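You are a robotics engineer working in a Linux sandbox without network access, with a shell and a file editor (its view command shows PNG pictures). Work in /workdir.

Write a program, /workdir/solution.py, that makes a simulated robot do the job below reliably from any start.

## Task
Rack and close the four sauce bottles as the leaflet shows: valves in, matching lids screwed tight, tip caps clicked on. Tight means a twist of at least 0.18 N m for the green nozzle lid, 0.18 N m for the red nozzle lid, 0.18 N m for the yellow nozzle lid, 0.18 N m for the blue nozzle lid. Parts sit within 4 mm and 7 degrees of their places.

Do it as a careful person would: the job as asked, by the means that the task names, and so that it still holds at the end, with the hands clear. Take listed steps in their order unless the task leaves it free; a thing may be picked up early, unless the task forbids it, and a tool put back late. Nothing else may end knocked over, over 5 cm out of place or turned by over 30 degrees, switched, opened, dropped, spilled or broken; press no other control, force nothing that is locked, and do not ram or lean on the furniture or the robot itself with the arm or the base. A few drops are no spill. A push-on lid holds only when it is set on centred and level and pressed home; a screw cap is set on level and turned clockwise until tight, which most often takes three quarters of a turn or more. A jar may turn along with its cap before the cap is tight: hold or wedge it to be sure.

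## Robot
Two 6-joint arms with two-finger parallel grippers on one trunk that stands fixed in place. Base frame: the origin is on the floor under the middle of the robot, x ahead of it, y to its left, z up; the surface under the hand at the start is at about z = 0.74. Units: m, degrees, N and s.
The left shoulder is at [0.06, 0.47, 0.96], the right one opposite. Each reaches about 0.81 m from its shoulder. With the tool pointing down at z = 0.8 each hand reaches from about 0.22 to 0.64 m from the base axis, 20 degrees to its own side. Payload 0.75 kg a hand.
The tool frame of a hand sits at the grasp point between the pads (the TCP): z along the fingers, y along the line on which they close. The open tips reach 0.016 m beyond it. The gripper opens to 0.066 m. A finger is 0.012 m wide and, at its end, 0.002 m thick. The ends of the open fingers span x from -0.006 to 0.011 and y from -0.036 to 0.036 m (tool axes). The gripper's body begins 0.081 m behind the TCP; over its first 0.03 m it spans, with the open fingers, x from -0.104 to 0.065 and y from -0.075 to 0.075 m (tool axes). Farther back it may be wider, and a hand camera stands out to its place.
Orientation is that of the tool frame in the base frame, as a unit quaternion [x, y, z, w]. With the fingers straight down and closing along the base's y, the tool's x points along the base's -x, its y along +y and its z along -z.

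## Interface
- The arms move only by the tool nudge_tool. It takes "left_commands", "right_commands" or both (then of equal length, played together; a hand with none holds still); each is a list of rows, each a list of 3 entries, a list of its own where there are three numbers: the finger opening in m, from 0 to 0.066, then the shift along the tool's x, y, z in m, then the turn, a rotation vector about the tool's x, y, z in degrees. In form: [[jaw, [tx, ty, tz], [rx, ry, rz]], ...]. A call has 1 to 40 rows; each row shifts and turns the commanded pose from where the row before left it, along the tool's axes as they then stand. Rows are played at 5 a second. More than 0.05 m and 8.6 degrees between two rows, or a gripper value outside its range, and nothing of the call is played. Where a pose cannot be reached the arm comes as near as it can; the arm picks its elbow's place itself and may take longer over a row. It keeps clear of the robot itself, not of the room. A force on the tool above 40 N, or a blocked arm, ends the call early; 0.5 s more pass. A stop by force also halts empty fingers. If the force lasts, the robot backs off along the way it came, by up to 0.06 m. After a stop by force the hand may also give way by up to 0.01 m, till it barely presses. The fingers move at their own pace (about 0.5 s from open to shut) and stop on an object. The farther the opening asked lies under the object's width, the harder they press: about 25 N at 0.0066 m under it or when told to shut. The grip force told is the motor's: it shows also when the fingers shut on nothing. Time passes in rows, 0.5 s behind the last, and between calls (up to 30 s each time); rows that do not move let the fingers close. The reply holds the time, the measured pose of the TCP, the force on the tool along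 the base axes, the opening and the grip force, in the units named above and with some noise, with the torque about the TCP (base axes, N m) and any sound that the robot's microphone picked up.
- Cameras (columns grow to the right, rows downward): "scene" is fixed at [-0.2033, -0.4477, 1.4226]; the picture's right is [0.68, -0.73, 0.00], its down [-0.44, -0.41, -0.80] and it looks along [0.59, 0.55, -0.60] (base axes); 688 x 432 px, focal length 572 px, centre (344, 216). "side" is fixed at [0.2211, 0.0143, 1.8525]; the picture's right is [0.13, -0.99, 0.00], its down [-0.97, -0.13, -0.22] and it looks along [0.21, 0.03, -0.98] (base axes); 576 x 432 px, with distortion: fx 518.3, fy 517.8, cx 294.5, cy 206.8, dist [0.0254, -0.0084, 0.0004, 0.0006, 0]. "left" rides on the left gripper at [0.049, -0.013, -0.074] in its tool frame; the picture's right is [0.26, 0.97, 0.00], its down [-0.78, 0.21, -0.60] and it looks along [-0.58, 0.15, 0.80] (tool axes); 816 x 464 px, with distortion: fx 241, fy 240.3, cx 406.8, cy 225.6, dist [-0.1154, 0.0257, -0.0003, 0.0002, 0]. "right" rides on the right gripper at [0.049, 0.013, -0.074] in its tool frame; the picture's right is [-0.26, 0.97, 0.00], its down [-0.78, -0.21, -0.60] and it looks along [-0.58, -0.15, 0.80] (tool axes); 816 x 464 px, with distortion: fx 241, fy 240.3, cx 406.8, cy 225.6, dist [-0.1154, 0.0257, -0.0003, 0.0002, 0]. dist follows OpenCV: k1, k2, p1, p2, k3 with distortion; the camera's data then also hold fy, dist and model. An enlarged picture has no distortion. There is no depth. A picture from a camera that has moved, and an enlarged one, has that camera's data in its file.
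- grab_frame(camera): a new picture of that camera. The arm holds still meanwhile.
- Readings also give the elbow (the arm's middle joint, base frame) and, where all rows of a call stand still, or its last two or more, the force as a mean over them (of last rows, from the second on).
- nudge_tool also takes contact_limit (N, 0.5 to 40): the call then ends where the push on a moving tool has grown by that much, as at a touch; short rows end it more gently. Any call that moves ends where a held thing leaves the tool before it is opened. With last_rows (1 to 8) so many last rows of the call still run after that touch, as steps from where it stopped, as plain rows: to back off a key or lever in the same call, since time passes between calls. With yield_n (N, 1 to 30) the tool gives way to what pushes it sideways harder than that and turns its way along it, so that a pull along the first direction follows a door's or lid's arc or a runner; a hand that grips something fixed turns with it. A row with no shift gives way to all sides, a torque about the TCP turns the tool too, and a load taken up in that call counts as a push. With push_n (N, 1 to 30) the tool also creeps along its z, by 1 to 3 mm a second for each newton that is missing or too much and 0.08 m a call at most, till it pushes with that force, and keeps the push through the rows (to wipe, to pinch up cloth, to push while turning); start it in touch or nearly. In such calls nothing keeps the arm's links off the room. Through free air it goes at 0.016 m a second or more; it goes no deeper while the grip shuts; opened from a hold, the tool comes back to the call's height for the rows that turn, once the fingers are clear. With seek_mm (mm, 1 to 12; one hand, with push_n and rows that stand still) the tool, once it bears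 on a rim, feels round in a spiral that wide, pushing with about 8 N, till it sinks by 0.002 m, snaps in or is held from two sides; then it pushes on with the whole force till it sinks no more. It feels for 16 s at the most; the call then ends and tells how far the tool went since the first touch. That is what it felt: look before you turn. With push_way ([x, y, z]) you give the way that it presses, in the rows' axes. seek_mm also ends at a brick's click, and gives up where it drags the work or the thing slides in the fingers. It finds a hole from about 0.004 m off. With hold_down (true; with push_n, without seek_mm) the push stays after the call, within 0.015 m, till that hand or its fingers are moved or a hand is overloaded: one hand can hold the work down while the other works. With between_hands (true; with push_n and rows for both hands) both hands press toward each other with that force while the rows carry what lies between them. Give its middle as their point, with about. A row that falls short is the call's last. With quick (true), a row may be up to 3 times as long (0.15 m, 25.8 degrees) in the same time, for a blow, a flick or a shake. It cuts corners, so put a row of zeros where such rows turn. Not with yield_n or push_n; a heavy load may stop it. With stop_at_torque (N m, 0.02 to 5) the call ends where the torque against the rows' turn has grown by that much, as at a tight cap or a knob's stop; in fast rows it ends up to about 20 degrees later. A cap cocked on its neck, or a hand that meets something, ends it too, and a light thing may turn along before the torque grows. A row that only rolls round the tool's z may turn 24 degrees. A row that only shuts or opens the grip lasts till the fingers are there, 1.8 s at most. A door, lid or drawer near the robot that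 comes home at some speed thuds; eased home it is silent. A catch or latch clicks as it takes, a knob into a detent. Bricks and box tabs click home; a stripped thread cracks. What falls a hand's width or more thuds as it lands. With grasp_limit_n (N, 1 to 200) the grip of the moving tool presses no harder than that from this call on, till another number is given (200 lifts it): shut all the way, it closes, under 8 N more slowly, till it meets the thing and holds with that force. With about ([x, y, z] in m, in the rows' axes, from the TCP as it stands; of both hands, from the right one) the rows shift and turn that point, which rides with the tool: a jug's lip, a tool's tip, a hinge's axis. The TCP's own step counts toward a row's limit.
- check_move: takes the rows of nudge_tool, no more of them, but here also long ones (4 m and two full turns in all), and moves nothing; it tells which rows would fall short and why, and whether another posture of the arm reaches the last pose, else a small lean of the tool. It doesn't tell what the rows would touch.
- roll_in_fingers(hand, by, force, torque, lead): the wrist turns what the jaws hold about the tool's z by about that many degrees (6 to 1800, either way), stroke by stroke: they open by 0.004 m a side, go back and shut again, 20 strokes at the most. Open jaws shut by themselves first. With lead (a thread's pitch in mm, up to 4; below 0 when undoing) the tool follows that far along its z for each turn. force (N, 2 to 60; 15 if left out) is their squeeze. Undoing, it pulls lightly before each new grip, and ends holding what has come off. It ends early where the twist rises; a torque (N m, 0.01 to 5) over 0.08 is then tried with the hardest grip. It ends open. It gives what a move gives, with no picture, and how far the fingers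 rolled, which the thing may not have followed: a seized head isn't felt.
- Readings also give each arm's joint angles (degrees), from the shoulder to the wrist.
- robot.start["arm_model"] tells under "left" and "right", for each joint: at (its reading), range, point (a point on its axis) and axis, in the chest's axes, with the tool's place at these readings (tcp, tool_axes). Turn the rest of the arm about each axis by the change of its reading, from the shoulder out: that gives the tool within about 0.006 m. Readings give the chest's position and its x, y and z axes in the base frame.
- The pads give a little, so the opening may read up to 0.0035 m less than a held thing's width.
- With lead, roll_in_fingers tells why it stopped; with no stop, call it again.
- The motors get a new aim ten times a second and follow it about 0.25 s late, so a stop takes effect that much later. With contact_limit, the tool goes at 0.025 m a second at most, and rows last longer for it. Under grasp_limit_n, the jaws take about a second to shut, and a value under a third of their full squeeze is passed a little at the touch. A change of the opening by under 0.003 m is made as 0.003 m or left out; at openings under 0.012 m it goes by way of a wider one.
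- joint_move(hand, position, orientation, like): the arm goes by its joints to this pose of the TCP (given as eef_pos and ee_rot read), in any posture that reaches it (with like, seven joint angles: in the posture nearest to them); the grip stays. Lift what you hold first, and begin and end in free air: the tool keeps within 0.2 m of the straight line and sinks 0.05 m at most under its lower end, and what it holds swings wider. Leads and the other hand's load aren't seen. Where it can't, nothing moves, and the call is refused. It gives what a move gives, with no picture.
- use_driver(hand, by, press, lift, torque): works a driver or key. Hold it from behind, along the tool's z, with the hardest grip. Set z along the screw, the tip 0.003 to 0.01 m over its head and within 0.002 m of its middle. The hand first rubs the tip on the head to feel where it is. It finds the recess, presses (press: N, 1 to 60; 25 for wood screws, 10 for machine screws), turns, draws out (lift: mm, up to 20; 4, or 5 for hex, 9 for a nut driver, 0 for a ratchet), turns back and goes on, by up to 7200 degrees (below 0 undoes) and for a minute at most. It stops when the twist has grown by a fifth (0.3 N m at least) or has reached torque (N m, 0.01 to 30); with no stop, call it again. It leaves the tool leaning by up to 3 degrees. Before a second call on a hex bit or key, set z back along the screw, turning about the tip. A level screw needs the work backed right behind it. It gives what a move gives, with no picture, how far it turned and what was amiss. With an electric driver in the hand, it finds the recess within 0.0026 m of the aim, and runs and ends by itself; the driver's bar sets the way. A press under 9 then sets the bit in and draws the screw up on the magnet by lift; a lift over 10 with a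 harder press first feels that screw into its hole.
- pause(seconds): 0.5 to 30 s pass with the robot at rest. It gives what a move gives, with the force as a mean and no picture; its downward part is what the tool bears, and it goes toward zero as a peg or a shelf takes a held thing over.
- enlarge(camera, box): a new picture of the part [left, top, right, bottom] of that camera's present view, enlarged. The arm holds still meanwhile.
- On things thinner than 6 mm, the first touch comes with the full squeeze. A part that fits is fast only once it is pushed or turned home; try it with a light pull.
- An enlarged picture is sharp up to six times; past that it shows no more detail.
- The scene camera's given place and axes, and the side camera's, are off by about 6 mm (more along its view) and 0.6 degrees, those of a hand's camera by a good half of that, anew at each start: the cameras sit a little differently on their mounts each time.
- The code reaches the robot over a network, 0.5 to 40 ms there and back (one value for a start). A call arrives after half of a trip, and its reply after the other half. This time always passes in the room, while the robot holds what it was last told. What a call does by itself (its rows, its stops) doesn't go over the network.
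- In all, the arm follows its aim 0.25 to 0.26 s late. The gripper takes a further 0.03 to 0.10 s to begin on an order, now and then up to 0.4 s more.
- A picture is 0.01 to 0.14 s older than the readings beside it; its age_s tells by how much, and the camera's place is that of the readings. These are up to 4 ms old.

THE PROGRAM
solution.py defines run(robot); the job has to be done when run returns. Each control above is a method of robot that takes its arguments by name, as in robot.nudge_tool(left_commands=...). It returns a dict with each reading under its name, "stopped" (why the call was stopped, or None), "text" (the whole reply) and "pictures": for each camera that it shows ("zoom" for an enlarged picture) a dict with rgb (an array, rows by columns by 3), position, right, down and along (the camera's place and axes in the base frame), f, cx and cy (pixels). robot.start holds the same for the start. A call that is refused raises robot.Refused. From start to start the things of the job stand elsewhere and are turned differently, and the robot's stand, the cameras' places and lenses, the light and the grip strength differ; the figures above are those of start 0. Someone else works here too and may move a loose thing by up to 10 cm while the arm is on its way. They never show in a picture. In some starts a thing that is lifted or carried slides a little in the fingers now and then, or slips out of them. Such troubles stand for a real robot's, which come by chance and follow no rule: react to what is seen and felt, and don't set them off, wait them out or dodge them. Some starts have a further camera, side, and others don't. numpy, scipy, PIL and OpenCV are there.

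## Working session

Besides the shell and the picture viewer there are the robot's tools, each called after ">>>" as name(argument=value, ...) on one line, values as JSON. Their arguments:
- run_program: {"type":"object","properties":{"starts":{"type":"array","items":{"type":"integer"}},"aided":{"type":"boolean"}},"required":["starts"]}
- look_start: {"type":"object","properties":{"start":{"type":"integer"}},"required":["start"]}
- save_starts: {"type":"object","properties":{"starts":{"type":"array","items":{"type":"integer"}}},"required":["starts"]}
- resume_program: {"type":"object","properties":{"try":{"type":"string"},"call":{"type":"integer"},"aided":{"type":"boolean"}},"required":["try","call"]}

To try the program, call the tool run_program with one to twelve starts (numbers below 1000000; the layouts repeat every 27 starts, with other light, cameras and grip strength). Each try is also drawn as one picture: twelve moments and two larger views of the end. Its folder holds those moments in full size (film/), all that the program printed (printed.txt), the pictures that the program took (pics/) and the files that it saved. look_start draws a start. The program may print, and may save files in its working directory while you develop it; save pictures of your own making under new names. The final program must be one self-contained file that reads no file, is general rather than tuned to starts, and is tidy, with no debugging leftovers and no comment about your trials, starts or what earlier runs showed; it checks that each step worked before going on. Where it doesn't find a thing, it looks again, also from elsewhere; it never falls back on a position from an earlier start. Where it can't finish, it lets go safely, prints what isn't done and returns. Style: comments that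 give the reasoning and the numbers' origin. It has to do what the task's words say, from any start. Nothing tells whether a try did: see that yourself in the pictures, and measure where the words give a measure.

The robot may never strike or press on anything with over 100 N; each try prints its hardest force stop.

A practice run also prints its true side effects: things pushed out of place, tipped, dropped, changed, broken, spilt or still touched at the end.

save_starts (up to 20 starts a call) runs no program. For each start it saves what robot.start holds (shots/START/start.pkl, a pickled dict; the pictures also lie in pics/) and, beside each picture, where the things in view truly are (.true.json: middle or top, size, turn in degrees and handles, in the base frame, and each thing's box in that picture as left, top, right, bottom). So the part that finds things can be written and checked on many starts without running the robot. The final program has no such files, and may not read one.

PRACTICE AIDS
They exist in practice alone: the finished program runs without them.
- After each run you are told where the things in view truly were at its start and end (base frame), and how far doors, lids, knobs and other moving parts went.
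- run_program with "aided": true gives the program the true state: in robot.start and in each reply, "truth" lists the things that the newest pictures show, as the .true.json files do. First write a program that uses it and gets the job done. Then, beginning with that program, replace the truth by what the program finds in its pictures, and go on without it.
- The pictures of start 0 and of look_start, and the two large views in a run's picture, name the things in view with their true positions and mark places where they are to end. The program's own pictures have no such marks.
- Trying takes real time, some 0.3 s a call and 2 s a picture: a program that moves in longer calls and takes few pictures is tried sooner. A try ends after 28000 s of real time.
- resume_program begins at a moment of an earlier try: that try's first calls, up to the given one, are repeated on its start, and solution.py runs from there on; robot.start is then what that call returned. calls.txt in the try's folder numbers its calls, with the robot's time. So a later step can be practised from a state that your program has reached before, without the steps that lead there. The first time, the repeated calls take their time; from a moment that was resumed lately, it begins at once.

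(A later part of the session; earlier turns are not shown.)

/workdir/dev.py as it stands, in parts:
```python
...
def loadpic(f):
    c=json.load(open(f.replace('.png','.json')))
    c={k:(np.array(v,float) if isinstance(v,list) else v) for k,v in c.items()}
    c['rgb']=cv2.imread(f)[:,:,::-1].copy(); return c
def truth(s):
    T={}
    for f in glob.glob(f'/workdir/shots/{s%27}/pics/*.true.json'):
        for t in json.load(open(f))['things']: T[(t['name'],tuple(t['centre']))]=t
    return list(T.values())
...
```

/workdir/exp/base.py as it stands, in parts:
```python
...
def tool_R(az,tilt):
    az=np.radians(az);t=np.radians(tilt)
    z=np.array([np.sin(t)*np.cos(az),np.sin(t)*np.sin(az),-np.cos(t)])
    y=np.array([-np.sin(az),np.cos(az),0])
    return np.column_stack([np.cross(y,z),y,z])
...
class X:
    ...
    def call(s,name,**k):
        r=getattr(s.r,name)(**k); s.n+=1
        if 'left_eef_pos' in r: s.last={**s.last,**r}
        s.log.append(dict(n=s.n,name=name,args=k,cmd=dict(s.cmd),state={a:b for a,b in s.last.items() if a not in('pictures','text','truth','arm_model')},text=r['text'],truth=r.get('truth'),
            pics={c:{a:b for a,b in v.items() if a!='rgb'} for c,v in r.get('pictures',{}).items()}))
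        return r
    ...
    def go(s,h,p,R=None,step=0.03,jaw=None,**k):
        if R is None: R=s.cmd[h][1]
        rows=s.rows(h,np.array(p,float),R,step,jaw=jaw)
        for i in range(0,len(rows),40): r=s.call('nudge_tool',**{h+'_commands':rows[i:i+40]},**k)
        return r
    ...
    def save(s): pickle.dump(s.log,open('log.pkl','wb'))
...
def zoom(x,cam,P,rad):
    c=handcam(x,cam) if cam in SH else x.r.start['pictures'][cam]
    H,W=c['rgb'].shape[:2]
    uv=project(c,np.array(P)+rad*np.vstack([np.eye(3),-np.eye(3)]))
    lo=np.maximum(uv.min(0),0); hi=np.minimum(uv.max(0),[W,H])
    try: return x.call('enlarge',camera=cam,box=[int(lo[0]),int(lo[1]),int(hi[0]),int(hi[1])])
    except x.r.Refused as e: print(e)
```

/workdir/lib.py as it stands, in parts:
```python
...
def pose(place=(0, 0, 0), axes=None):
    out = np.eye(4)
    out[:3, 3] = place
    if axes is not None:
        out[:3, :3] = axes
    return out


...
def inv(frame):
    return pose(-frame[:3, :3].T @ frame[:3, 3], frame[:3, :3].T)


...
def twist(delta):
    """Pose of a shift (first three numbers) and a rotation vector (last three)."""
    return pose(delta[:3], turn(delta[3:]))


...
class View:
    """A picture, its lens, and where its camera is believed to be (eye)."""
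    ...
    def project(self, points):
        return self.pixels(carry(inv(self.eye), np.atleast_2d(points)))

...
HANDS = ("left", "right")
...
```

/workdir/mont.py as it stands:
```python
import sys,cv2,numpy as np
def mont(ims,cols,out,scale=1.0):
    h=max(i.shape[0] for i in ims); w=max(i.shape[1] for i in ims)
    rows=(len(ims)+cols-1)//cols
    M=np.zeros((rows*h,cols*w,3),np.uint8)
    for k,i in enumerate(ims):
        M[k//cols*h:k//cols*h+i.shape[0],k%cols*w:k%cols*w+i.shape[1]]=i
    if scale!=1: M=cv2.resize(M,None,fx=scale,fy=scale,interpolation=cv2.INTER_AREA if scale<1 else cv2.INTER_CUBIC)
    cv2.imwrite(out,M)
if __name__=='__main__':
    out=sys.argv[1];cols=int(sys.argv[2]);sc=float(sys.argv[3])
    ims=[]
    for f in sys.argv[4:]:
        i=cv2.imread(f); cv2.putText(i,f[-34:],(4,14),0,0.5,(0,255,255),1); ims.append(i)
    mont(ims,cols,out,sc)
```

```bash
cd /workdir; cat dev.py exp/base.py; cat t4.py
```

```text
import json,glob,pickle,cv2,numpy as np
from mont import mont
np.set_printoptions(suppress=True,precision=4,linewidth=170)
def loadpic(f):
    c=json.load(open(f.replace('.png','.json')))
    c={k:(np.array(v,float) if isinstance(v,list) else v) for k,v in c.items()}
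    c['rgb']=cv2.imread(f)[:,:,::-1].copy(); return c
def truth(s):
    T={}
    for f in glob.glob(f'/workdir/shots/{s%27}/pics/*.true.json'):
        for t in json.load(open(f))['things']: T[(t['name'],tuple(t['centre']))]=t
    return list(T.values())
def ortho(c,z,x0,x1,y0,y1,res):
    import sys; sys.path.insert(0,'/workdir/exp'); from base import project
    X,Y=np.meshgrid(np.arange(x1,x0,-res),np.arange(y1,y0,-res),indexing='ij')
    uv=project(c,np.stack([X.ravel(),Y.ravel(),np.full(X.size,z)],1)).astype(np.float32).reshape(*X.shape,2)
    return cv2.remap(c['rgb'][:,:,::-1].copy(),uv[...,0],uv[...,1],cv2.INTER_LINEAR)
from lib import *
def draw(view,frame,bodies,blockers=(),img=None,col=(0,255,255),gain=1.3):
    if img is None: img=cv2.convertScaleAbs(view.rgb[:,:,::-1],alpha=gain)
    P,T=visible_edges(view,frame,bodies,blockers,5)
    if len(P):
      for u,v in view.project(carry(frame,P)): cv2.circle(img,(int(u*16),int(v*16)),10,col,-1,cv2.LINE_AA,4)
    return img
SHAPES={'bottle':BOTTLE,'valve':VALVE,'lid':LID,'cap':CAP}
def true_bodies(s):
    return [(SHAPES[t['name'].split()[-1]],level(*t['centre'][:2])) for t in truth(s) if 'plate' not in t['name']]
RACKS=pickle.load(open('/workdir/racks.pkl','rb'))
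def rack_bodies(F): return [(BASE,F)]+[(POST,F@pose((0,y,BASE.height))) for y in POSTS]
def true_scene(s,rack=None):
    x,y,a=RACKS[s%27]; F=level(x,y,yaw=np.radians(a)) if rack is None else rack
    pl=[t for t in truth(s) if 'plate' in t['name']][0]
    B=true_bodies(s)+rack_bodies(F)+[(PLATE,level(*pl['centre'][:2],yaw=np.radians(pl['yaw']+90)))]
    M=[(c,carry(F,[-0.05,y,0.008]),0.066*0.018*0.8) for c,y in zip(COLOURS,SLOTS)]
    for t in truth(s):
        n=t['name'].split(); c=t['centre']
        if n[-1]=='valve': M.append(('orange',np.array([*c[:2],0.75]),0.0012))
        if n[-1]=='lid': M.append((n[0],np.array([*c[:2],0.757]),0.0023))
        if n[-1]=='cap': M.append((n[0],np.array([*c[:2],0.75]),0.0003))
    return B,M
GRID=np.array([(x,y,0.74) for x in np.arange(0.3,0.65,0.015) for y in np.arange(-0.3,0.4,0.015)])
def wide_pose(v,B,M,blockers=()):
    v.balance(GRID)
    v.eye,n=align_to_marks(v,M)
    piv=pose(v.eye[:3,3]); BB=[(s,inv(piv)@a) for s,a in B]
    fit=refine(v,piv,BB,[.01,.01,.01,.04,.04,.04],blockers,reach=8); fit=refine(v,fit.frame,BB,[.01,.01,.01,.04,.04,.04],blockers,reach=3)
    v.eye=piv@inv(fit.frame)@v.eye
    return n,fit
import numpy as np, pickle, os, time
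from scipy.spatial.transform import Rotation as Rot
SH={'left':np.array([0.06,0.47,0.96]),'right':np.array([0.06,-0.47,0.96])}
def tool_R(az,tilt):
    az=np.radians(az);t=np.radians(tilt)
    z=np.array([np.sin(t)*np.cos(az),np.sin(t)*np.sin(az),-np.cos(t)])
    y=np.array([-np.sin(az),np.cos(az),0])
    return np.column_stack([np.cross(y,z),y,z])
def az_of(h,p): d=np.array(p)-SH[h]; return np.degrees(np.arctan2(d[1],d[0]))
class X:
    def __init__(s,robot):
        s.r=robot; s.last=robot.start; s.log=[]; s.n=0
        s.cmd={h:s.read(h) for h in SH}; s.jaw={h:0.066 for h in SH}
    def read(s,h): return np.array(s.last[h+'_eef_pos']),Rot.from_quat(s.last[h+'_ee_rot']).as_matrix()
    def call(s,name,**k):
        r=getattr(s.r,name)(**k); s.n+=1
        if 'left_eef_pos' in r: s.last={**s.last,**r}
        s.log.append(dict(n=s.n,name=name,args=k,cmd=dict(s.cmd),state={a:b for a,b in s.last.items() if a not in('pictures','text','truth','arm_model')},text=r['text'],truth=r.get('truth'),
            pics={c:{a:b for a,b in v.items() if a!='rgb'} for c,v in r.get('pictures',{}).items()}))
        return r
    def rows(s,h,p,R,step=0.03,deg=7,jaw=None,n=1):
        p0,R0=s.cmd[h]; rv=Rot.from_matrix(R0.T@R).as_rotvec()
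        n=int(max(n,np.ceil(np.linalg.norm(p-p0)/step),np.ceil(np.degrees(np.linalg.norm(rv))/deg)))
        if jaw is not None: s.jaw[h]=jaw
        out=[[s.jaw[h],((R0@Rot.from_rotvec(rv*i/n).as_matrix()).T@(p-p0)/n).tolist(),np.degrees(rv/n).tolist()] for i in range(n)]
        s.cmd[h]=(np.array(p,float),R); return out
    def go(s,h,p,R=None,step=0.03,jaw=None,**k):
        if R is None: R=s.cmd[h][1]
        rows=s.rows(h,np.array(p,float),R,step,jaw=jaw)
        for i in range(0,len(rows),40): r=s.call('nudge_tool',**{h+'_commands':rows[i:i+40]},**k)
        return r
    def err(s,h):
        p,R=s.read(h);pc,Rc=s.cmd[h]
        return np.round((p-pc)*1000,1),np.round(np.degrees(Rot.from_matrix(R@Rc.T).as_rotvec()),2)
    def save(s): pickle.dump(s.log,open('log.pkl','wb'))
def project(c,P):
    d=np.atleast_2d(P)-c['position']; z=d@c['along']; u=d@c['right']/z; v=d@c['down']/z
    if 'dist' in c:
        k1,k2,p1,p2,k3=c['dist']; r2=u*u+v*v; g=1+k1*r2+k2*r2*r2+k3*r2**3
        u,v=u*g+2*p1*u*v+p2*(r2+2*u*u),v*g+p1*(r2+2*v*v)+2*p2*u*v
    return np.stack([c['cx']+c['f']*u,c['cy']+c.get('fy',c['f'])*v],1)
def handcam(x,h):
    s=x.r.start; c=s['pictures'][h]; p0=np.array(s[h+'_eef_pos']); R0=Rot.from_quat(s[h+'_ee_rot']).as_matrix()
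    p,R=x.read(h); D=R@R0.T
    return {**c,'position':p+D@(c['position']-p0),**{k:D@c[k] for k in('right','down','along')}}
def zoom(x,cam,P,rad):
    c=handcam(x,cam) if cam in SH else x.r.start['pictures'][cam]
    H,W=c['rgb'].shape[:2]
    uv=project(c,np.array(P)+rad*np.vstack([np.eye(3),-np.eye(3)]))
    lo=np.maximum(uv.min(0),0); hi=np.minimum(uv.max(0),[W,H])
    try: return x.call('enlarge',camera=cam,box=[int(lo[0]),int(lo[1]),int(hi[0]),int(hi[1])])
    except x.r.Refused as e: print(e)
from dev import *
from scipy.optimize import least_squares
W=pickle.load(open('wide.pkl','rb'))
for s in(0,8,16):
  st=pickle.load(open(f'shots/{s}/start.pkl','rb'))
  for h in HANDS:
    ch=Chain(st['arm_model'][h],np.array([0,0,0.96]))
    D=[w for w in W if w['s']==s and w['h']==h and w['share']>0.35]
    tools=[pose(w['state'][h+'_eef_pos'],Rotation.from_quat(w['state'][h+'_ee_rot']).as_matrix()) for w in D]
    Q=[np.radians(w['state'][h+'_joint angles'])[ch.real] for w in D]
    mounts=np.array([untwist(inv(inv(tools[0])@D[0]['told'])@inv(t)@w['told']) for t,w in zip(tools,D)])
    fk=np.array([untwist(inv(t)@ch.links(q)[0]) for t,q in zip(tools,Q)])
    M=inv(tools[0])@D[0]['told']
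    def grav(q):
        t,P,A=ch.links(q); ms=[((P[1]+P[2])/2,0.8,2),((P[2]+P[4])/2,0.8,3),(P[4]+0.45*(t[:3,3]-P[4]),0.9,6)]
        return np.array([sum(np.cross(c-P[j],[0,0,-9.81*m])@A[j] for c,m,n in ms if j<n) for j in range(6)])
    G=[grav(q) for q in Q]
    def res(x,mode):
        o=[]
        for w,q,g,t in zip(D,Q,G,tools):
            dq=x[:6]+x[12:18]*g*(mode>0)
            e=twist(x[18:24]*(mode>1))@ch.links(q+dq)[0]@inv(ch.links(q)[0])@w['told']@twist(x[6:12])
            o.append(untwist(inv(e)@w['eye'])*[1000,1000,1000,286,286,286])
        return np.r_[np.ravel(o),x[:6]*5,x[6:9]*100,x[9:12]*50,x[12:18]*5,x[18:]*30]
    print(s,h,len(D),'fk err',abs(fk).max(0).round(4),'mount var',abs(mounts).max(0).round(4))
    for mode in(0,1,2):
        r=least_squares(res,np.zeros(24),args=(mode,),loss='soft_l1'); e=r.fun[:6*len(D)].reshape(-1,6)/[1,1,1,5,5,5]
        print('  ',mode,'rms',(1.48*np.median(abs(e),0)).round(2),'dq',np.degrees(r.x[:6]).round(2),'mount',(r.x[6:9]*1000).round(1),np.degrees(r.x[9:12]).round(2),'C',np.degrees(r.x[12:18]).round(2) if mode else '',(r.x[18:]*[1000,1000,1000,57,57,57]).round(1) if mode>1 else '')
```

View /workdir/start0/pics/000_scene.png

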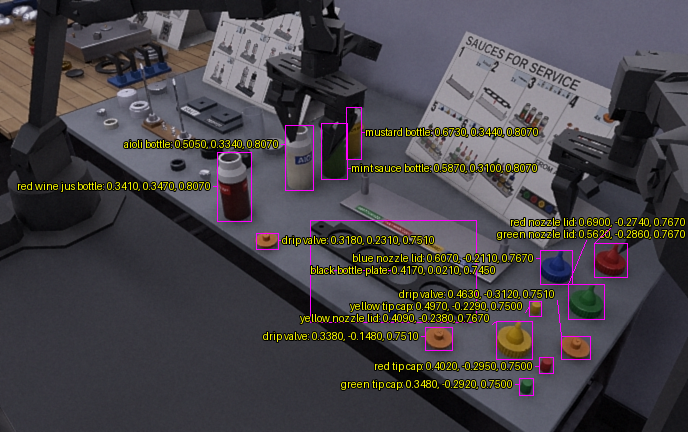

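View /workdir/start0/pics/000_side.png

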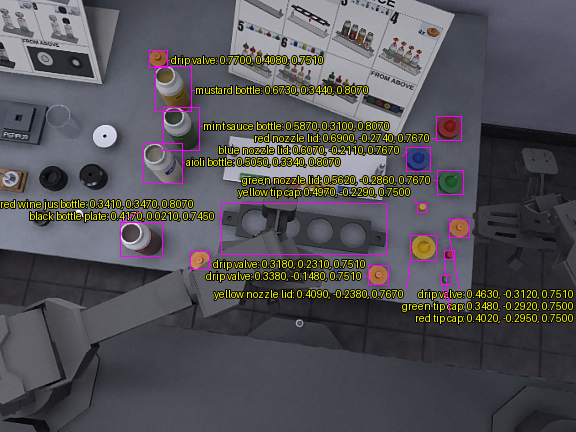

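```bash
cd /workdir; ls runs runs/005_start0 runs/005_start0/pics | head -120; cat exp/e3.py; python3 -c "
import pickle
s=pickle.load(open('shots/0/start.pkl','rb'))
print(s.keys()); print(s['arm_model']['left'])"
```

```text
runs:
003_start0
004_start0
005_start0
006_start0
006_start16
006_start8

runs/005_start0:
calls.txt
film
film.png
log.pkl
pics
printed.txt
solution.py

runs/005_start0/pics:
000_left.json
000_left.png
000_right.json
000_right.png
000_scene.json
000_scene.png
000_side.json
000_side.png
004_scene.json
004_scene.png
005_side.json
005_side.png
006_zoom.json
006_zoom.png
007_zoom.json
007_zoom.png
008_zoom.json
008_zoom.png
009_zoom.json
009_zoom.png
010_zoom.json
010_zoom.png
011_zoom.json
011_zoom.png
012_zoom.json
012_zoom.png
013_zoom.json
013_zoom.png
015_zoom.json
015_zoom.png
018_zoom.json
018_zoom.png
020_zoom.json
020_zoom.png
021_right.json
021_right.png
026_right.json
026_right.png
027_zoom.json
027_zoom.png
030_right.json
030_right.png
031_zoom.json
031_zoom.png
036_right.json
036_right.png
037_zoom.json
037_zoom.png
040_right.json
040_right.png
041_zoom.json
041_zoom.png
046_right.json
046_right.png
047_zoom.json
047_zoom.png
050_right.json
050_right.png
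051_zoom.json
051_zoom.png
056_right.json
056_right.png
057_zoom.json
057_zoom.png
060_right.json
060_right.png
061_zoom.json
061_zoom.png
066_left.json
066_left.png
067_zoom.json
067_zoom.png
069_left.json
069_left.png
070_zoom.json
070_zoom.png
def run(robot):
    x=X(robot); t0=time.time()
    pl=[t for t in robot.start['truth'] if 'plate' in t['name']][0]['centre']
    x.go('left',[0.25,0.55,1.12],tool_R(0,0)); x.go('right',[0.25,-0.55,1.12],tool_R(0,0))
    x.call('grab_frame',camera='scene'); x.call('grab_frame',camera='side')
    zoom(x,'side',[pl[0]+0.07,pl[1],0.75],0.17)
    if abs(pl[0]-0.417)<0.002:
        h='right'; cp=robot.start['pictures']['side']['position']; p=np.array([0.50,0.0,0.92]); d=p-cp; d/=np.linalg.norm(d)
        z=np.array([0.5,0.8,0]); z-=d*(d@z); z/=np.linalg.norm(z); R=np.column_stack([d,np.cross(z,d),z])
        x.go(h,p+[0,0,0.08],R); x.go(h,p,R); zoom(x,'side',p-0.09*z,0.13); zoom(x,'side',p-0.03*z,0.055)
        x.go(h,p,R@Rot.from_euler('z',90,degrees=True).as_matrix()); zoom(x,'side',p-0.09*z,0.13); zoom(x,'side',p-0.03*z,0.055)
        x.go(h,p+[0,0,0.08],R)
        x.go(h,[0.3,-0.4,0.95],tool_R(20,40))
        q=np.array([0.30,-0.385,0.785]); x.go(h,q+[0,0,0.05],tool_R(60,45)); x.go(h,q)
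        for P,rad in (([0.348,-0.292,0.75],0.025),([0.409,-0.238,0.767],0.04),([0.338,-0.148,0.751],0.03),([0.566,-0.127,0.78],0.06)): zoom(x,h,P,rad)
        x.go(h,q+[0,0,0.15]); x.go('right',[0.25,-0.55,1.12],tool_R(0,0))
    rng=np.random.default_rng(1)
    for h,sg in (('right',-1),('left',1)):
        for i in range(18):
            while True:
                p=np.array([rng.uniform(pl[0]-0.05,pl[0]+0.17),pl[1]+sg*rng.uniform(-0.08,0.25),rng.uniform(0.93 if sg>0 else 0.88,1.0)])
                R=tool_R(az_of(h,p)+rng.uniform(-45,45),rng.uniform(5,45))
                if np.linalg.norm(p-0.2*R[:,2]-SH[h])<0.595: break
            x.go(h,p,R,step=0.04); x.call('grab_frame',camera=h)
        x.go(h,[0.25,0.55*sg,1.12],tool_R(0,0))
    x.save(); print(t0,time.time())
dict_keys(['stopped', 'text', 'clock', 'left_eef_pos', 'left_ee_rot', 'left_contact_force', 'left_moment', 'left_width', 'left_gripper_force', 'left_joint angles', 'left_elbow', 'right_eef_pos', 'right_ee_rot', 'right_contact_force', 'right_moment', 'right_width', 'right_gripper_force', 'right_joint angles', 'right_elbow', 'chest position', 'chest axes', 'pictures', 'arm_model'])
{'at': [61.71, 23.97, 0.0, 60.3, 0.2, 96.74, 61.54], 'range': [[-175.0, 175.0], [-104.0, 70.0], [0.0, 0.0], [2.0, 178.0], [-175.0, 175.0], [-105.0, 126.0], [-175.0, 175.0]], 'point': [[0.06, 0.47, -0.048], [0.06, 0.47, 0.0], [0.06, 0.47, 0.0], [0.1436, 0.3148, 0.2499], [0.2379, 0.1396, 0.2699], [0.285, 0.052, 0.2799], [0.2838, 0.0534, 0.1752]], 'axis': [[0.0, 0.0, -1.0], [0.8805, 0.474, 0.0], [0.0, 0.0, 0.0], [0.8805, 0.474, 0.0], [-0.4716, 0.8761, -0.1], [0.8807, 0.4737, -0.0035], [0.0114, -0.0137, 0.9998]], 'slides': [False, False, False, False, False, False, False], 'tcp': [0.2828, 0.0547, 0.0802], 'tool_axes': [[-0.9999, 0.0024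, 0.0107], [0.0025, 0.9999, 0.0137], [-0.0106, 0.0137, -0.9999]]}
```

```bash
cd /workdir; cat > exp/e4.py <<'EOF'
def run(robot):
    x=X(robot)
    for h,sg in (('left',1),('right',-1)):
        x.go(h,[0.33,0.25*sg,1.0],tool_R(0,0))
    for h,sg in (('left',1),('right',-1)):
        # point camera at the plain table / wall
        x.go(h,[0.36,0.10*sg+0.0,0.95],tool_R(-20*sg,10))
        for jaw in (0.066,0.04,0.016,0.0):
            x.go(h,x.cmd[h][0],jaw=jaw); x.call('pause',seconds=0.5)
            x.call('grab_frame',camera=h)
            x.call('enlarge',camera=h,box=[248,130,568,312])
        x.go(h,[0.33,0.25*sg,1.0],tool_R(0,0),jaw=0.066)
    h='right'
    s=x.last
    r=x.call('joint_move',hand=h,position=list(s[h+'_eef_pos']),orientation=list(s[h+'_ee_rot']),like=list(s[h+'_joint angles']))
    print(s[h+'_eef_pos'],s['clock']); print(r['text'])
    r=x.call('pause',seconds=1); print(r['text'])
    x.save()
EOF
cat exp/base.py exp/e4.py > solution.py; python3 -c "
from dev import *
for s in (0,1,2,3):
  print([(t['name'][:8],t.get('yaw')) for t in truth(s)])
print(truth(0)[0])"
```

```text
[('black bo', -90.0), ('mint sau', -117.0), ('drip val', -141.0), ('red wine', 67.0), ('drip val', 109.0), ('mustard ', 174.0), ('drip val', -113.0), ('aioli bo', 2.0), ('drip val', 29.0), ('green no', -78.0), ('green ti', 124.0), ('red nozz', 0.0), ('red tip ', -111.0), ('yellow n', -99.0), ('yellow t', -113.0), ('blue noz', -100.0)]
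[('black bo', -90.0), ('mint sau', -161.0), ('drip val', -92.0), ('red wine', -56.0), ('drip val', -144.0), ('mustard ', -135.0), ('drip val', -51.0), ('aioli bo', -91.0), ('drip val', -179.0), ('green no', -124.0), ('green ti', -104.0), ('red nozz', -116.0), ('red tip ', -58.0), ('yellow n', -67.0), ('yellow t', -12.0), ('blue noz', 0.0)]
[('black bo', -89.0), ('mint sau', -8.0), ('drip val', 43.0), ('red wine', 91.0), ('drip val', 63.0), ('mustard ', -2.0), ('drip val', -61.0), ('aioli bo', 61.0), ('drip val', 115.0), ('green no', -110.0), ('green ti', -171.0), ('red nozz', -177.0), ('red tip ', 53.0), ('yellow n', -93.0), ('yellow t', 60.0), ('blue noz', 10.0)]
[('black bo', -89.0), ('mint sau', -156.0), ('drip val', 51.0), ('red wine', -91.0), ('drip val', 139.0), ('mustard ', 5.0), ('drip val', -69.0), ('aioli bo', -46.0), ('drip val', 78.0), ('green no', 4.0), ('green ti', -13.0), ('red nozz', 85.0), ('red tip ', 102.0), ('yellow n', -5.0), ('yellow t', -171.0), ('blue noz', -92.0)]
{'name': 'black bottle plate', 'centre': [0.417, 0.021, 0.745], 'size': [0.356, 0.072, 0.01], 'yaw': -90.0, 'tilt': 0, 'foot_top_z': [0.74, 0.75], 'box': [236, 139, 455, 216]}
```

>>> run_program(starts=[0,8,16], aided=true)

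```text
start 0: the program ran to its end; ended at 29 s after 40 calls; force stops 0; side effects: none; picture: runs/007_start0/film.png
truly, at the start (base frame, m): black bottle plate middle [0.417, 0.021, 0.745], turned -90.0 degrees; mint sauce bottle middle [0.587, 0.31, 0.807], turned -117.0 degrees; drip valve middle [0.318, 0.231, 0.751], turned -141.0 degrees; red wine jus bottle middle [0.341, 0.347, 0.807], turned 67.0 degrees; drip valve middle [0.77, 0.408, 0.751], turned 109.0 degrees; mustard bottle middle [0.673, 0.344, 0.807], turned 174.0 degrees; drip valve middle [0.338, -0.148, 0.751], turned -113.0 degrees; aioli bottle middle [0.505, 0.334, 0.807], turned 2.0 degrees; drip valve middle [0.463, -0.312, 0.751], turned 29.0 degrees; green nozzle lid middle [0.562, -0.286, 0.767], turned -78.0 degrees; green tip cap middle [0.348, -0.292, 0.75], turned 124.0 degrees; red nozzle lid middle [0.69, -0.274, 0.767], turned 0.0 degrees; red tip cap middle [0.402, -0.295, 0.75], turned -111.0 degrees; yellow nozzle lid middle [0.409, -0.238, 0.767], turned -99.0 degrees; yellow tip cap middle [0.497, -0.229, 0.75], turned -113.0 degrees; blue nozzle lid middle [0.607, -0.211, 0.767], turned -100.0 degrees
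truly, at the end (base frame, m): black bottle plate middle [0.417, 0.021, 0.745], turned -90.0 degrees; mint sauce bottle middle [0.587, 0.31, 0.807], turned -117.0 degrees; drip valve middle [0.318, 0.231, 0.751], turned -141.0 degrees; red wine jus bottle middle [0.341, 0.347, 0.807], turned 67.0 degrees; drip valve middle [0.77, 0.408, 0.751], turned 109.0 degrees; mustard bottle middle [0.673, 0.344, 0.807], turned 174.0 degrees; drip valve middle [0.338, -0.148, 0.751], turned -113.0 degrees; aioli bottle middle [0.505, 0.334, 0.807], turned 2.0 degrees; drip valve middle [0.463, -0.312, 0.751], turned 29.0 degrees; green nozzle lid middle [0.562, -0.286, 0.767], turned -78.0 degrees; green tip cap middle [0.348, -0.292, 0.75], turned 124.0 degrees; red nozzle lid middle [0.69, -0.274, 0.767], turned 0.0 degrees; red tip cap middle [0.402, -0.295, 0.75], turned -111.0 degrees; yellow nozzle lid middle [0.409, -0.238, 0.767], turned -99.0 degrees; yellow tip cap middle [0.497, -0.229, 0.75], turned -113.0 degrees; blue nozzle lid middle [0.607, -0.211, 0.767], turned -100.0 degrees
[0.3332, -0.2462, 0.9977] 26.7
clock: 27.5
left_eef_pos: [0.3295, 0.2488, 0.999]
left_ee_rot: [0.001, 1.0, -0.002, -0.004]
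left_contact_force: [3.6, -3.9, 0.1]
left_moment: [-0.02, -0.13, 0.0]
left_width: 0.0658
left_gripper_force: 0.1
left_joint angles: [39.1, -0.6, 0.0, 102.5, 0.5, 78.4, 38.8]
left_elbow: [0.104, 0.4349, 1.2607]
right_eef_pos: [0.3323, -0.2462, 0.9965]
right_ee_rot: [-0.002, 1.0, -0.006, 0.001]
right_contact_force: [0.5, -0.6, 3.1]
right_moment: [-0.13, 0.09, 0.0]
right_width: 0.0655
right_gripper_force: 0.1
right_joint angles: [39.7, 0.2, 0.0, 102.0, -0.6, 78.2, 39.6]
right_elbow: [0.107, -0.431, 1.26]
chest position: [-0.0, -0.0002, 0.9598]
chest axes: [[1.0, 0.0, 0.0], [0.0, 1.0, 0.0], [0.0, 0.0, 1.0]]
clock: 29.0
left_eef_pos: [0.3294, 0.2488, 0.999]
left_ee_rot: [0.001, 1.0, -0.002, -0.004]
left_contact_force: [4.4, -3.7, -2.3]
left_mean force: [3.87, -3.31, -0.34]
left_moment: [-0.02, -0.12, 0.04]
left_width: 0.0658
left_gripper_force: 0.0
left_joint angles: [39.1, -0.7, 0.0, 102.6, 0.5, 78.4, 38.8]
left_elbow: [0.104, 0.4349, 1.2607]
right_eef_pos: [0.3321, -0.2469, 0.9949]
right_ee_rot: [-0.002, 1.0, -0.009, -0.003]
right_contact_force: [-3.0, -2.1, -0.7]
right_mean force: [-2.72, -2.21, -0.11]
right_moment: [0.12, -0.17, -0.05]
right_width: 0.0655
right_gripper_force: 0.1
right_joint angles: [39.7, 0.5, 0.0, 102.0, -0.6, 78.4, 39.6]
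right_elbow: [0.1079, -0.4303, 1.26]
chest position: [-0.0, -0.0002, 0.9598]
chest axes: [[1.0, 0.0, 0.0], [0.0, 1.0, 0.0], [0.0, 0.0, 1.0]]

start 8: the program ran to its end; ended at 27 s after 40 calls; force stops 0; side effects: none; picture: runs/007_start8/film.png
truly, at the start (base frame, m): black bottle plate middle [0.338, -0.015, 0.745], turned -90.0 degrees; mint sauce bottle middle [0.477, 0.283, 0.807], turned 3.0 degrees; drip valve middle [0.361, 0.322, 0.751], turned -99.0 degrees; red wine jus bottle middle [0.355, 0.231, 0.807], turned -72.0 degrees; drip valve middle [0.236, 0.102, 0.751], turned 68.0 degrees; mustard bottle middle [0.567, 0.285, 0.807], turned -95.0 degrees; drip valve middle [0.716, -0.267, 0.751], turned 160.0 degrees; aioli bottle middle [0.257, 0.299, 0.807], turned 100.0 degrees; drip valve middle [0.582, -0.281, 0.751], turned 176.0 degrees; green nozzle lid middle [0.252, -0.158, 0.767], turned -63.0 degrees; green tip cap middle [0.21, -0.068, 0.75], turned 98.0 degrees; red nozzle lid middle [0.502, -0.262, 0.767], turned 85.0 degrees; red tip cap middle [0.275, 0.214, 0.75], turned -34.0 degrees; yellow nozzle lid middle [0.395, -0.269, 0.767], turned 73.0 degrees; yellow tip cap middle [0.55, 0.076, 0.75], turned 94.0 degrees; blue nozzle lid middle [0.553, -0.132, 0.767], turned 176.0 degrees
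truly, at the end (base frame, m): black bottle plate middle [0.338, -0.015, 0.745], turned -90.0 degrees; mint sauce bottle middle [0.477, 0.283, 0.807], turned 3.0 degrees; drip valve middle [0.361, 0.322, 0.751], turned -99.0 degrees; red wine jus bottle middle [0.355, 0.231, 0.807], turned -72.0 degrees; drip valve middle [0.236, 0.102, 0.751], turned 68.0 degrees; mustard bottle middle [0.567, 0.285, 0.807], turned -95.0 degrees; drip valve middle [0.716, -0.267, 0.751], turned 160.0 degrees; aioli bottle middle [0.257, 0.299, 0.807], turned 100.0 degrees; drip valve middle [0.582, -0.281, 0.751], turned 176.0 degrees; green nozzle lid middle [0.252, -0.158, 0.767], turned -63.0 degrees; green tip cap middle [0.21, -0.068, 0.75], turned 98.0 degrees; red nozzle lid middle [0.502, -0.262, 0.767], turned 85.0 degrees; red tip cap middle [0.275, 0.214, 0.75], turned -34.0 degrees; yellow nozzle lid middle [0.395, -0.269, 0.767], turned 73.0 degrees; yellow tip cap middle [0.55, 0.076, 0.75], turned 94.0 degrees; blue nozzle lid middle [0.553, -0.132, 0.767], turned 176.0 degrees
[0.3309, -0.248, 0.9974] 25.0
clock: 25.8
left_eef_pos: [0.3302, 0.2498, 0.9957]
left_ee_rot: [0.002, 1.0, -0.001, -0.002]
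left_contact_force: [4.4, -3.8, -0.1]
left_moment: [-0.04, -0.14, 0.03]
left_width: 0.0655
left_gripper_force: 0.1
left_joint angles: [39.0, -0.6, 0.0, 103.1, 0.2, 77.6, 38.7]
left_elbow: [0.1038, 0.435, 1.2609]
right_eef_pos: [0.33, -0.2481, 0.9967]
right_ee_rot: [-0.004, 1.0, -0.003, -0.002]
right_contact_force: [0.9, 1.1, 5.3]
right_moment: [-0.19, 0.13, 0.0]
right_width: 0.066
right_gripper_force: 0.0
right_joint angles: [39.5, -0.4, 0.0, 102.7, -0.1, 78.1, 39.1]
right_elbow: [0.104, -0.4331, 1.2598]
chest position: [0.0001, -0.0001, 0.96]
chest axes: [[1.0, 0.0, 0.0], [0.0, 1.0, 0.0], [0.0, 0.0, 1.0]]
clock: 27.3
left_eef_pos: [0.3302, 0.2499, 0.9958]
left_ee_rot: [0.002, 1.0, -0.001, -0.002]
left_contact_force: [4.7, -3.8, -0.3]
left_mean force: [4.3, -3.53, -0.69]
left_moment: [-0.03, -0.12, -0.04]
left_width: 0.0655
left_gripper_force: 0.0
left_joint angles: [39.0, -0.6, 0.0, 103.2, 0.2, 77.6, 38.7]
left_elbow: [0.1038, 0.435, 1.2609]
right_eef_pos: [0.3299, -0.2483, 0.9963]
right_ee_rot: [-0.004, 1.0, -0.003, -0.002]
right_contact_force: [0.4, 0.2, 4.2]
right_mean force: [0.53, 0.91, 4.0]
right_moment: [-0.23, 0.13, 0.01]
right_width: 0.066
right_gripper_force: 0.1
right_joint angles: [39.5, -0.3, 0.0, 102.7, -0.1, 78.0, 39.1]
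right_elbow: [0.1051, -0.433, 1.2601]
chest position: [0.0001, -0.0001, 0.96]
chest axes: [[1.0, 0.0, 0.0], [0.0, 1.0, 0.0], [0.0, 0.0, 1.0]]

start 16: the program ran to its end; ended at 28 s after 40 calls; force stops 0; side effects: none; picture: runs/007_start16/film.png
truly, at the start (base frame, m): black bottle plate middle [0.492, -0.018, 0.745], turned -92.0 degrees; mint sauce bottle middle [0.401, 0.358, 0.807], turned -59.0 degrees; drip valve middle [0.481, 0.274, 0.751], turned 95.0 degrees; red wine jus bottle middle [0.395, 0.092, 0.807], turned -137.0 degrees; drip valve middle [0.669, 0.339, 0.751], turned -54.0 degrees; mustard bottle middle [0.687, 0.212, 0.807], turned -100.0 degrees; drip valve middle [0.709, -0.29, 0.751], turned -150.0 degrees; aioli bottle middle [0.558, 0.33, 0.807], turned 58.0 degrees; drip valve middle [0.429, -0.357, 0.751], turned 18.0 degrees; green nozzle lid middle [0.524, -0.306, 0.767], turned -79.0 degrees; green tip cap middle [0.538, -0.24, 0.75], turned -60.0 degrees; red nozzle lid middle [0.604, -0.323, 0.767], turned -94.0 degrees; red tip cap middle [0.42, -0.09, 0.75], turned -125.0 degrees; yellow nozzle lid middle [0.39, -0.274, 0.767], turned 27.0 degrees; yellow tip cap middle [0.714, -0.346, 0.75], turned 128.0 degrees; blue nozzle lid middle [0.608, -0.253, 0.767], turned -87.0 degrees
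truly, at the end (base frame, m): black bottle plate middle [0.492, -0.018, 0.745], turned -92.0 degrees; mint sauce bottle middle [0.401, 0.358, 0.807], turned -59.0 degrees; drip valve middle [0.481, 0.274, 0.751], turned 95.0 degrees; red wine jus bottle middle [0.395, 0.092, 0.807], turned -137.0 degrees; drip valve middle [0.669, 0.339, 0.751], turned -54.0 degrees; mustard bottle middle [0.687, 0.212, 0.807], turned -100.0 degrees; drip valve middle [0.709, -0.29, 0.751], turned -150.0 degrees; aioli bottle middle [0.558, 0.33, 0.807], turned 58.0 degrees; drip valve middle [0.429, -0.357, 0.751], turned 18.0 degrees; green nozzle lid middle [0.524, -0.306, 0.767], turned -79.0 degrees; green tip cap middle [0.538, -0.24, 0.75], turned -60.0 degrees; red nozzle lid middle [0.604, -0.323, 0.767], turned -94.0 degrees; red tip cap middle [0.42, -0.09, 0.75], turned -125.0 degrees; yellow nozzle lid middle [0.39, -0.274, 0.767], turned 27.0 degrees; yellow tip cap middle [0.714, -0.346, 0.75], turned 128.0 degrees; blue nozzle lid middle [0.608, -0.253, 0.767], turned -87.0 degrees
[0.3323, -0.2483, 0.9971] 26.2
clock: 26.9
left_eef_pos: [0.3302, 0.2493, 0.9972]
left_ee_rot: [0.001, 1.0, -0.002, -0.003]
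left_contact_force: [4.3, -3.4, -0.5]
left_moment: [-0.04, -0.13, -0.02]
left_width: 0.0659
left_gripper_force: 0.0
left_joint angles: [39.0, -0.6, 0.0, 102.9, 0.5, 77.9, 38.8]
left_elbow: [0.1041, 0.4349, 1.2609]
right_eef_pos: [0.3314, -0.2483, 0.9955]
right_ee_rot: [-0.003, 1.0, -0.004, 0.002]
right_contact_force: [1.7, 0.9, 3.3]
right_moment: [-0.19, 0.15, -0.04]
right_width: 0.0659
right_gripper_force: 0.1
right_joint angles: [39.5, -0.3, 0.0, 102.8, -0.5, 77.7, 39.3]
right_elbow: [0.105, -0.4329, 1.26]
chest position: [0.0001, -0.0, 0.96]
chest axes: [[1.0, 0.0, 0.0], [0.0, 1.0, 0.0], [0.0, 0.0, 1.0]]
clock: 28.4
left_eef_pos: [0.33, 0.2493, 0.9973]
left_ee_rot: [0.001, 1.0, -0.003, -0.003]
left_contact_force: [4.2, -3.1, -1.2]
left_mean force: [4.47, -3.28, -0.68]
left_moment: [0.0, -0.1, -0.04]
left_width: 0.0659
left_gripper_force: 0.1
left_joint angles: [39.0, -0.6, 0.0, 102.9, 0.5, 77.9, 38.8]
left_elbow: [0.1041, 0.4349, 1.2609]
right_eef_pos: [0.3315, -0.2486, 0.9934]
right_ee_rot: [-0.003, 1.0, -0.007, -0.002]
right_contact_force: [-1.6, -1.0, 0.2]
right_mean force: [-2.35, -1.86, 0.19]
right_moment: [0.15, -0.18, -0.02]
right_width: 0.0659
right_gripper_force: 0.0
right_joint angles: [39.5, 0.1, 0.0, 102.8, -0.5, 77.8, 39.3]
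right_elbow: [0.1062, -0.432, 1.26]
chest position: [0.0001, -0.0, 0.96]
chest axes: [[1.0, 0.0, 0.0], [0.0, 1.0, 0.0], [0.0, 0.0, 1.0]]
```

```bash
cd /workdir; ls runs/007_start0/pics | grep png | tr '\n' ' '; python3 mont.py v/f.png 2 1.0 $(ls runs/007_start0/pics/*zoom.png | tail -4)
```

```text
000_left.png 000_right.png 000_scene.png 000_side.png 007_left.png 008_zoom.png 011_left.png 012_zoom.png 016_left.png 017_zoom.png 020_left.png 021_zoom.png 027_right.png 028_zoom.png 031_right.png 032_zoom.png 036_right.png 037_zoom.png 040_right.png 041_zoom.png 
```

View /workdir/v/f.png

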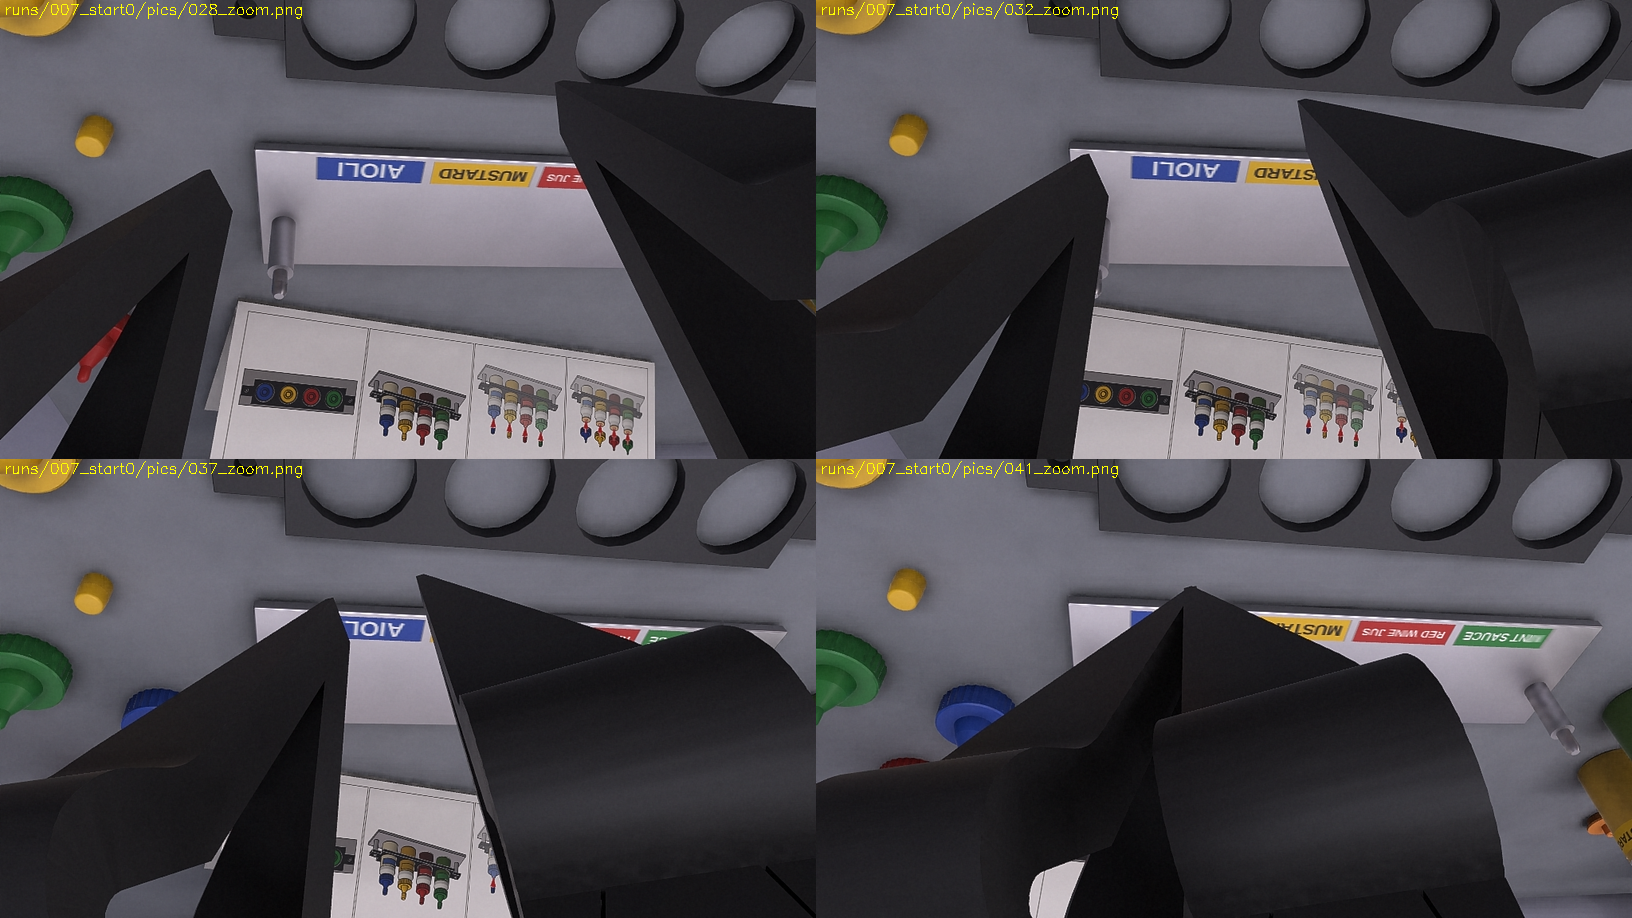

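```bash
cd /workdir; cat > t6.py <<'EOF'
from dev import *
from scipy.optimize import least_squares
# gather pictures: (cam id, view with eye in tool frame, jaw)
D=[]
for s in (0,8,16):
    L=pickle.load(open(f'runs/007_start{s}/log.pkl','rb'))
    files=sorted(glob.glob(f'runs/007_start{s}/pics/*zoom.png')); k=0
    for e in L:
        if e['name']=='enlarge':
            h=e['args']['camera']; v=View(loadpic(files[k])); k+=1
            t=pose(e['state'][h+'_eef_pos'],Rotation.from_quat(e['state'][h+'_ee_rot']).as_matrix())
            v.eye=inv(t)@v.told; D.append(((s,h),v,e['state'][h+'_width']))
for d in D[:8]: print(d[0],d[2],d[1].eye[:3,3],d[1].eye[:3,2],d[1].eye[:3,0],d[1].focal,d[1].centre)
R=[d for d in D if d[0]==(0,'right')]
def tri(obs):
    def res(p): return np.ravel([R[i][1].project([p[0],sg*(R[i][2]/2+p[1]),p[2]])[0]-uv for i,sg,uv in obs])
    r=least_squares(res,[0,0,0.0]); print((r.x*1000).round(1),r.fun.round(1)); return r.x
tri([(0,-1,(208,170)),(1,-1,(1089-816,154)),(2,-1,(333,599-459)),(0,1,(556,82)),(1,1,(1299-816,100)),(2,1,(417,576-459))])
tri([(0,-1,(232,210)),(1,-1,(1108-816,196)),(2,-1,(350,642-459)),(0,1,(560,133))])
tri([(0,-1,(189,252)),(1,-1,(1073-816,237)),(2,-1,(324,683-459)),(0,1,(596,160))])
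pickle.dump(D,open('/tmp/D.pkl','wb'))
EOF
python3 t6.py
```

```text
(0, 'left') 0.066 [ 0.0487 -0.0127 -0.0745] [-0.5749  0.1527  0.8038] [ 0.2558  0.9667 -0.0007] [565.9 565.9] [404.4 240.6]
(0, 'left') 0.04 [ 0.049  -0.0135 -0.0743] [-0.5756  0.1556  0.8028] [ 0.2582  0.9661 -0.0021] [565.9 565.9] [404.4 240.6]
(0, 'left') 0.0161 [ 0.049  -0.0134 -0.0743] [-0.5756  0.1556  0.8028] [ 0.2582  0.9661 -0.0021] [565.9 565.9] [404.4 240.6]
(0, 'left') 0.0 [ 0.049  -0.0134 -0.0743] [-0.5757  0.1557  0.8027] [ 0.2582  0.9661 -0.0022] [565.9 565.9] [404.4 240.6]
(0, 'right') 0.066 [ 0.0491  0.0133 -0.0739] [-0.5777 -0.1511  0.8021] [-0.2551  0.9669 -0.0016] [565.9 565.9] [404.4 240.6]
(0, 'right') 0.04 [ 0.0493  0.013  -0.0738] [-0.5779 -0.1515  0.8019] [-0.2548  0.967  -0.0009] [565.9 565.9] [404.4 240.6]
(0, 'right') 0.0161 [ 0.0492  0.0132 -0.0738] [-0.5771 -0.1526  0.8023] [-0.2565  0.9665 -0.0006] [565.9 565.9] [404.4 240.6]
(0, 'right') 0.0 [ 0.0489  0.013  -0.0739] [-0.5761 -0.1506  0.8034] [-0.2561  0.9666 -0.0025] [565.9 565.9] [404.4 240.6]
[13.1 -3.1  7.1] [-3.9 -0.4  7.6 -2.5 18.4 -5.6 18.8 -3.5  6.8  0.3 -4.6  2.4]
[ 4.9 -3.3  6.9] [-5.3  0.9  8.  -1.5 17.8 -3.9 18.4 -3.8]
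[ 7.8 -1.7 -8. ] [-6.5  1.3  9.7 -1.7 21.2 -5.9 21.6 -3.6]
```

```bash
cd /workdir; cat > t7.py <<'EOF'
from dev import *
from scipy.optimize import least_squares
D=pickle.load(open('/tmp/D.pkl','rb'))
M={h:pose(np.mean([d[1].eye[:3,3] for d in D if d[0][1]==h],0),Rotation.from_matrix([d[1].eye[:3,:3] for d in D if d[0][1]==h]).mean().as_matrix()) for h in HANDS}
print(M)
R=[d for d in D if d[0]==(0,'right')]
obs=[[(0,-1,(208,170)),(1,-1,(1089-816,154)),(2,-1,(333,599-459)),(0,1,(561,81)),(1,1,(1304-816,99)),(2,1,(422,575-459))],
[(0,-1,(232,210)),(1,-1,(1108-816,196)),(2,-1,(350,642-459)),(0,1,(560,133))],
[(0,-1,(189,252)),(1,-1,(1073-816,237)),(2,-1,(324,683-459)),(0,1,(596,160))]]
def res(x):
    o=[]
    for k,ob in enumerate(obs):
        p=x[6+3*k:9+3*k]
        for i,sg,uv in ob:
            v=R[i][1]; v.eye=M['right']@twist(x[:6]); o+=list(v.project([p[0],sg*(R[i][2]/2+p[1]),p[2]])[0]-uv)
    return np.r_[o,x[:3]*100,x[3:6]*200,(x[11]-0.016)*3000,(x[9]+0.005)*1000]
r=least_squares(res,np.zeros(15)); print((r.x*1000).round(1),r.fun.round(1))
EOF
python3 t7.py
```

```text
{'left': array([[ 0.2567, -0.7757, -0.5766,  0.0487],
       [ 0.9665,  0.2055,  0.1538, -0.0129],
       [-0.0008, -0.5968,  0.8024, -0.0744],
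       [ 0.    ,  0.    ,  0.    ,  1.    ]]), 'right': array([[-0.2557, -0.7752, -0.5777,  0.0482],
       [ 0.9667, -0.2053, -0.1525,  0.0129],
       [-0.0004, -0.5975,  0.8019, -0.0729],
       [ 0.    ,  0.    ,  0.    ,  1.    ]])}
[ 4.6  3.5 -3.5 -0.5 -4.2  3.1  3.5  0.8 18.7 -5.  -0.5 16.  -1.9  1.7 -0.8] [ 1.5 -0.5 -1.4 -0.1 -2.3 -0.8 -0.8  0.8 -0.9  1.1  0.5  0.2 -0.5  0.5  0.5  0.1  0.7 -0.6  0.6 -0.2 -0.7  0.9  0.9  0.1  0.5 -1.9  1.   0.5  0.5  0.3 -0.4 -0.1 -0.8
  0.6  0.   0. ]
```

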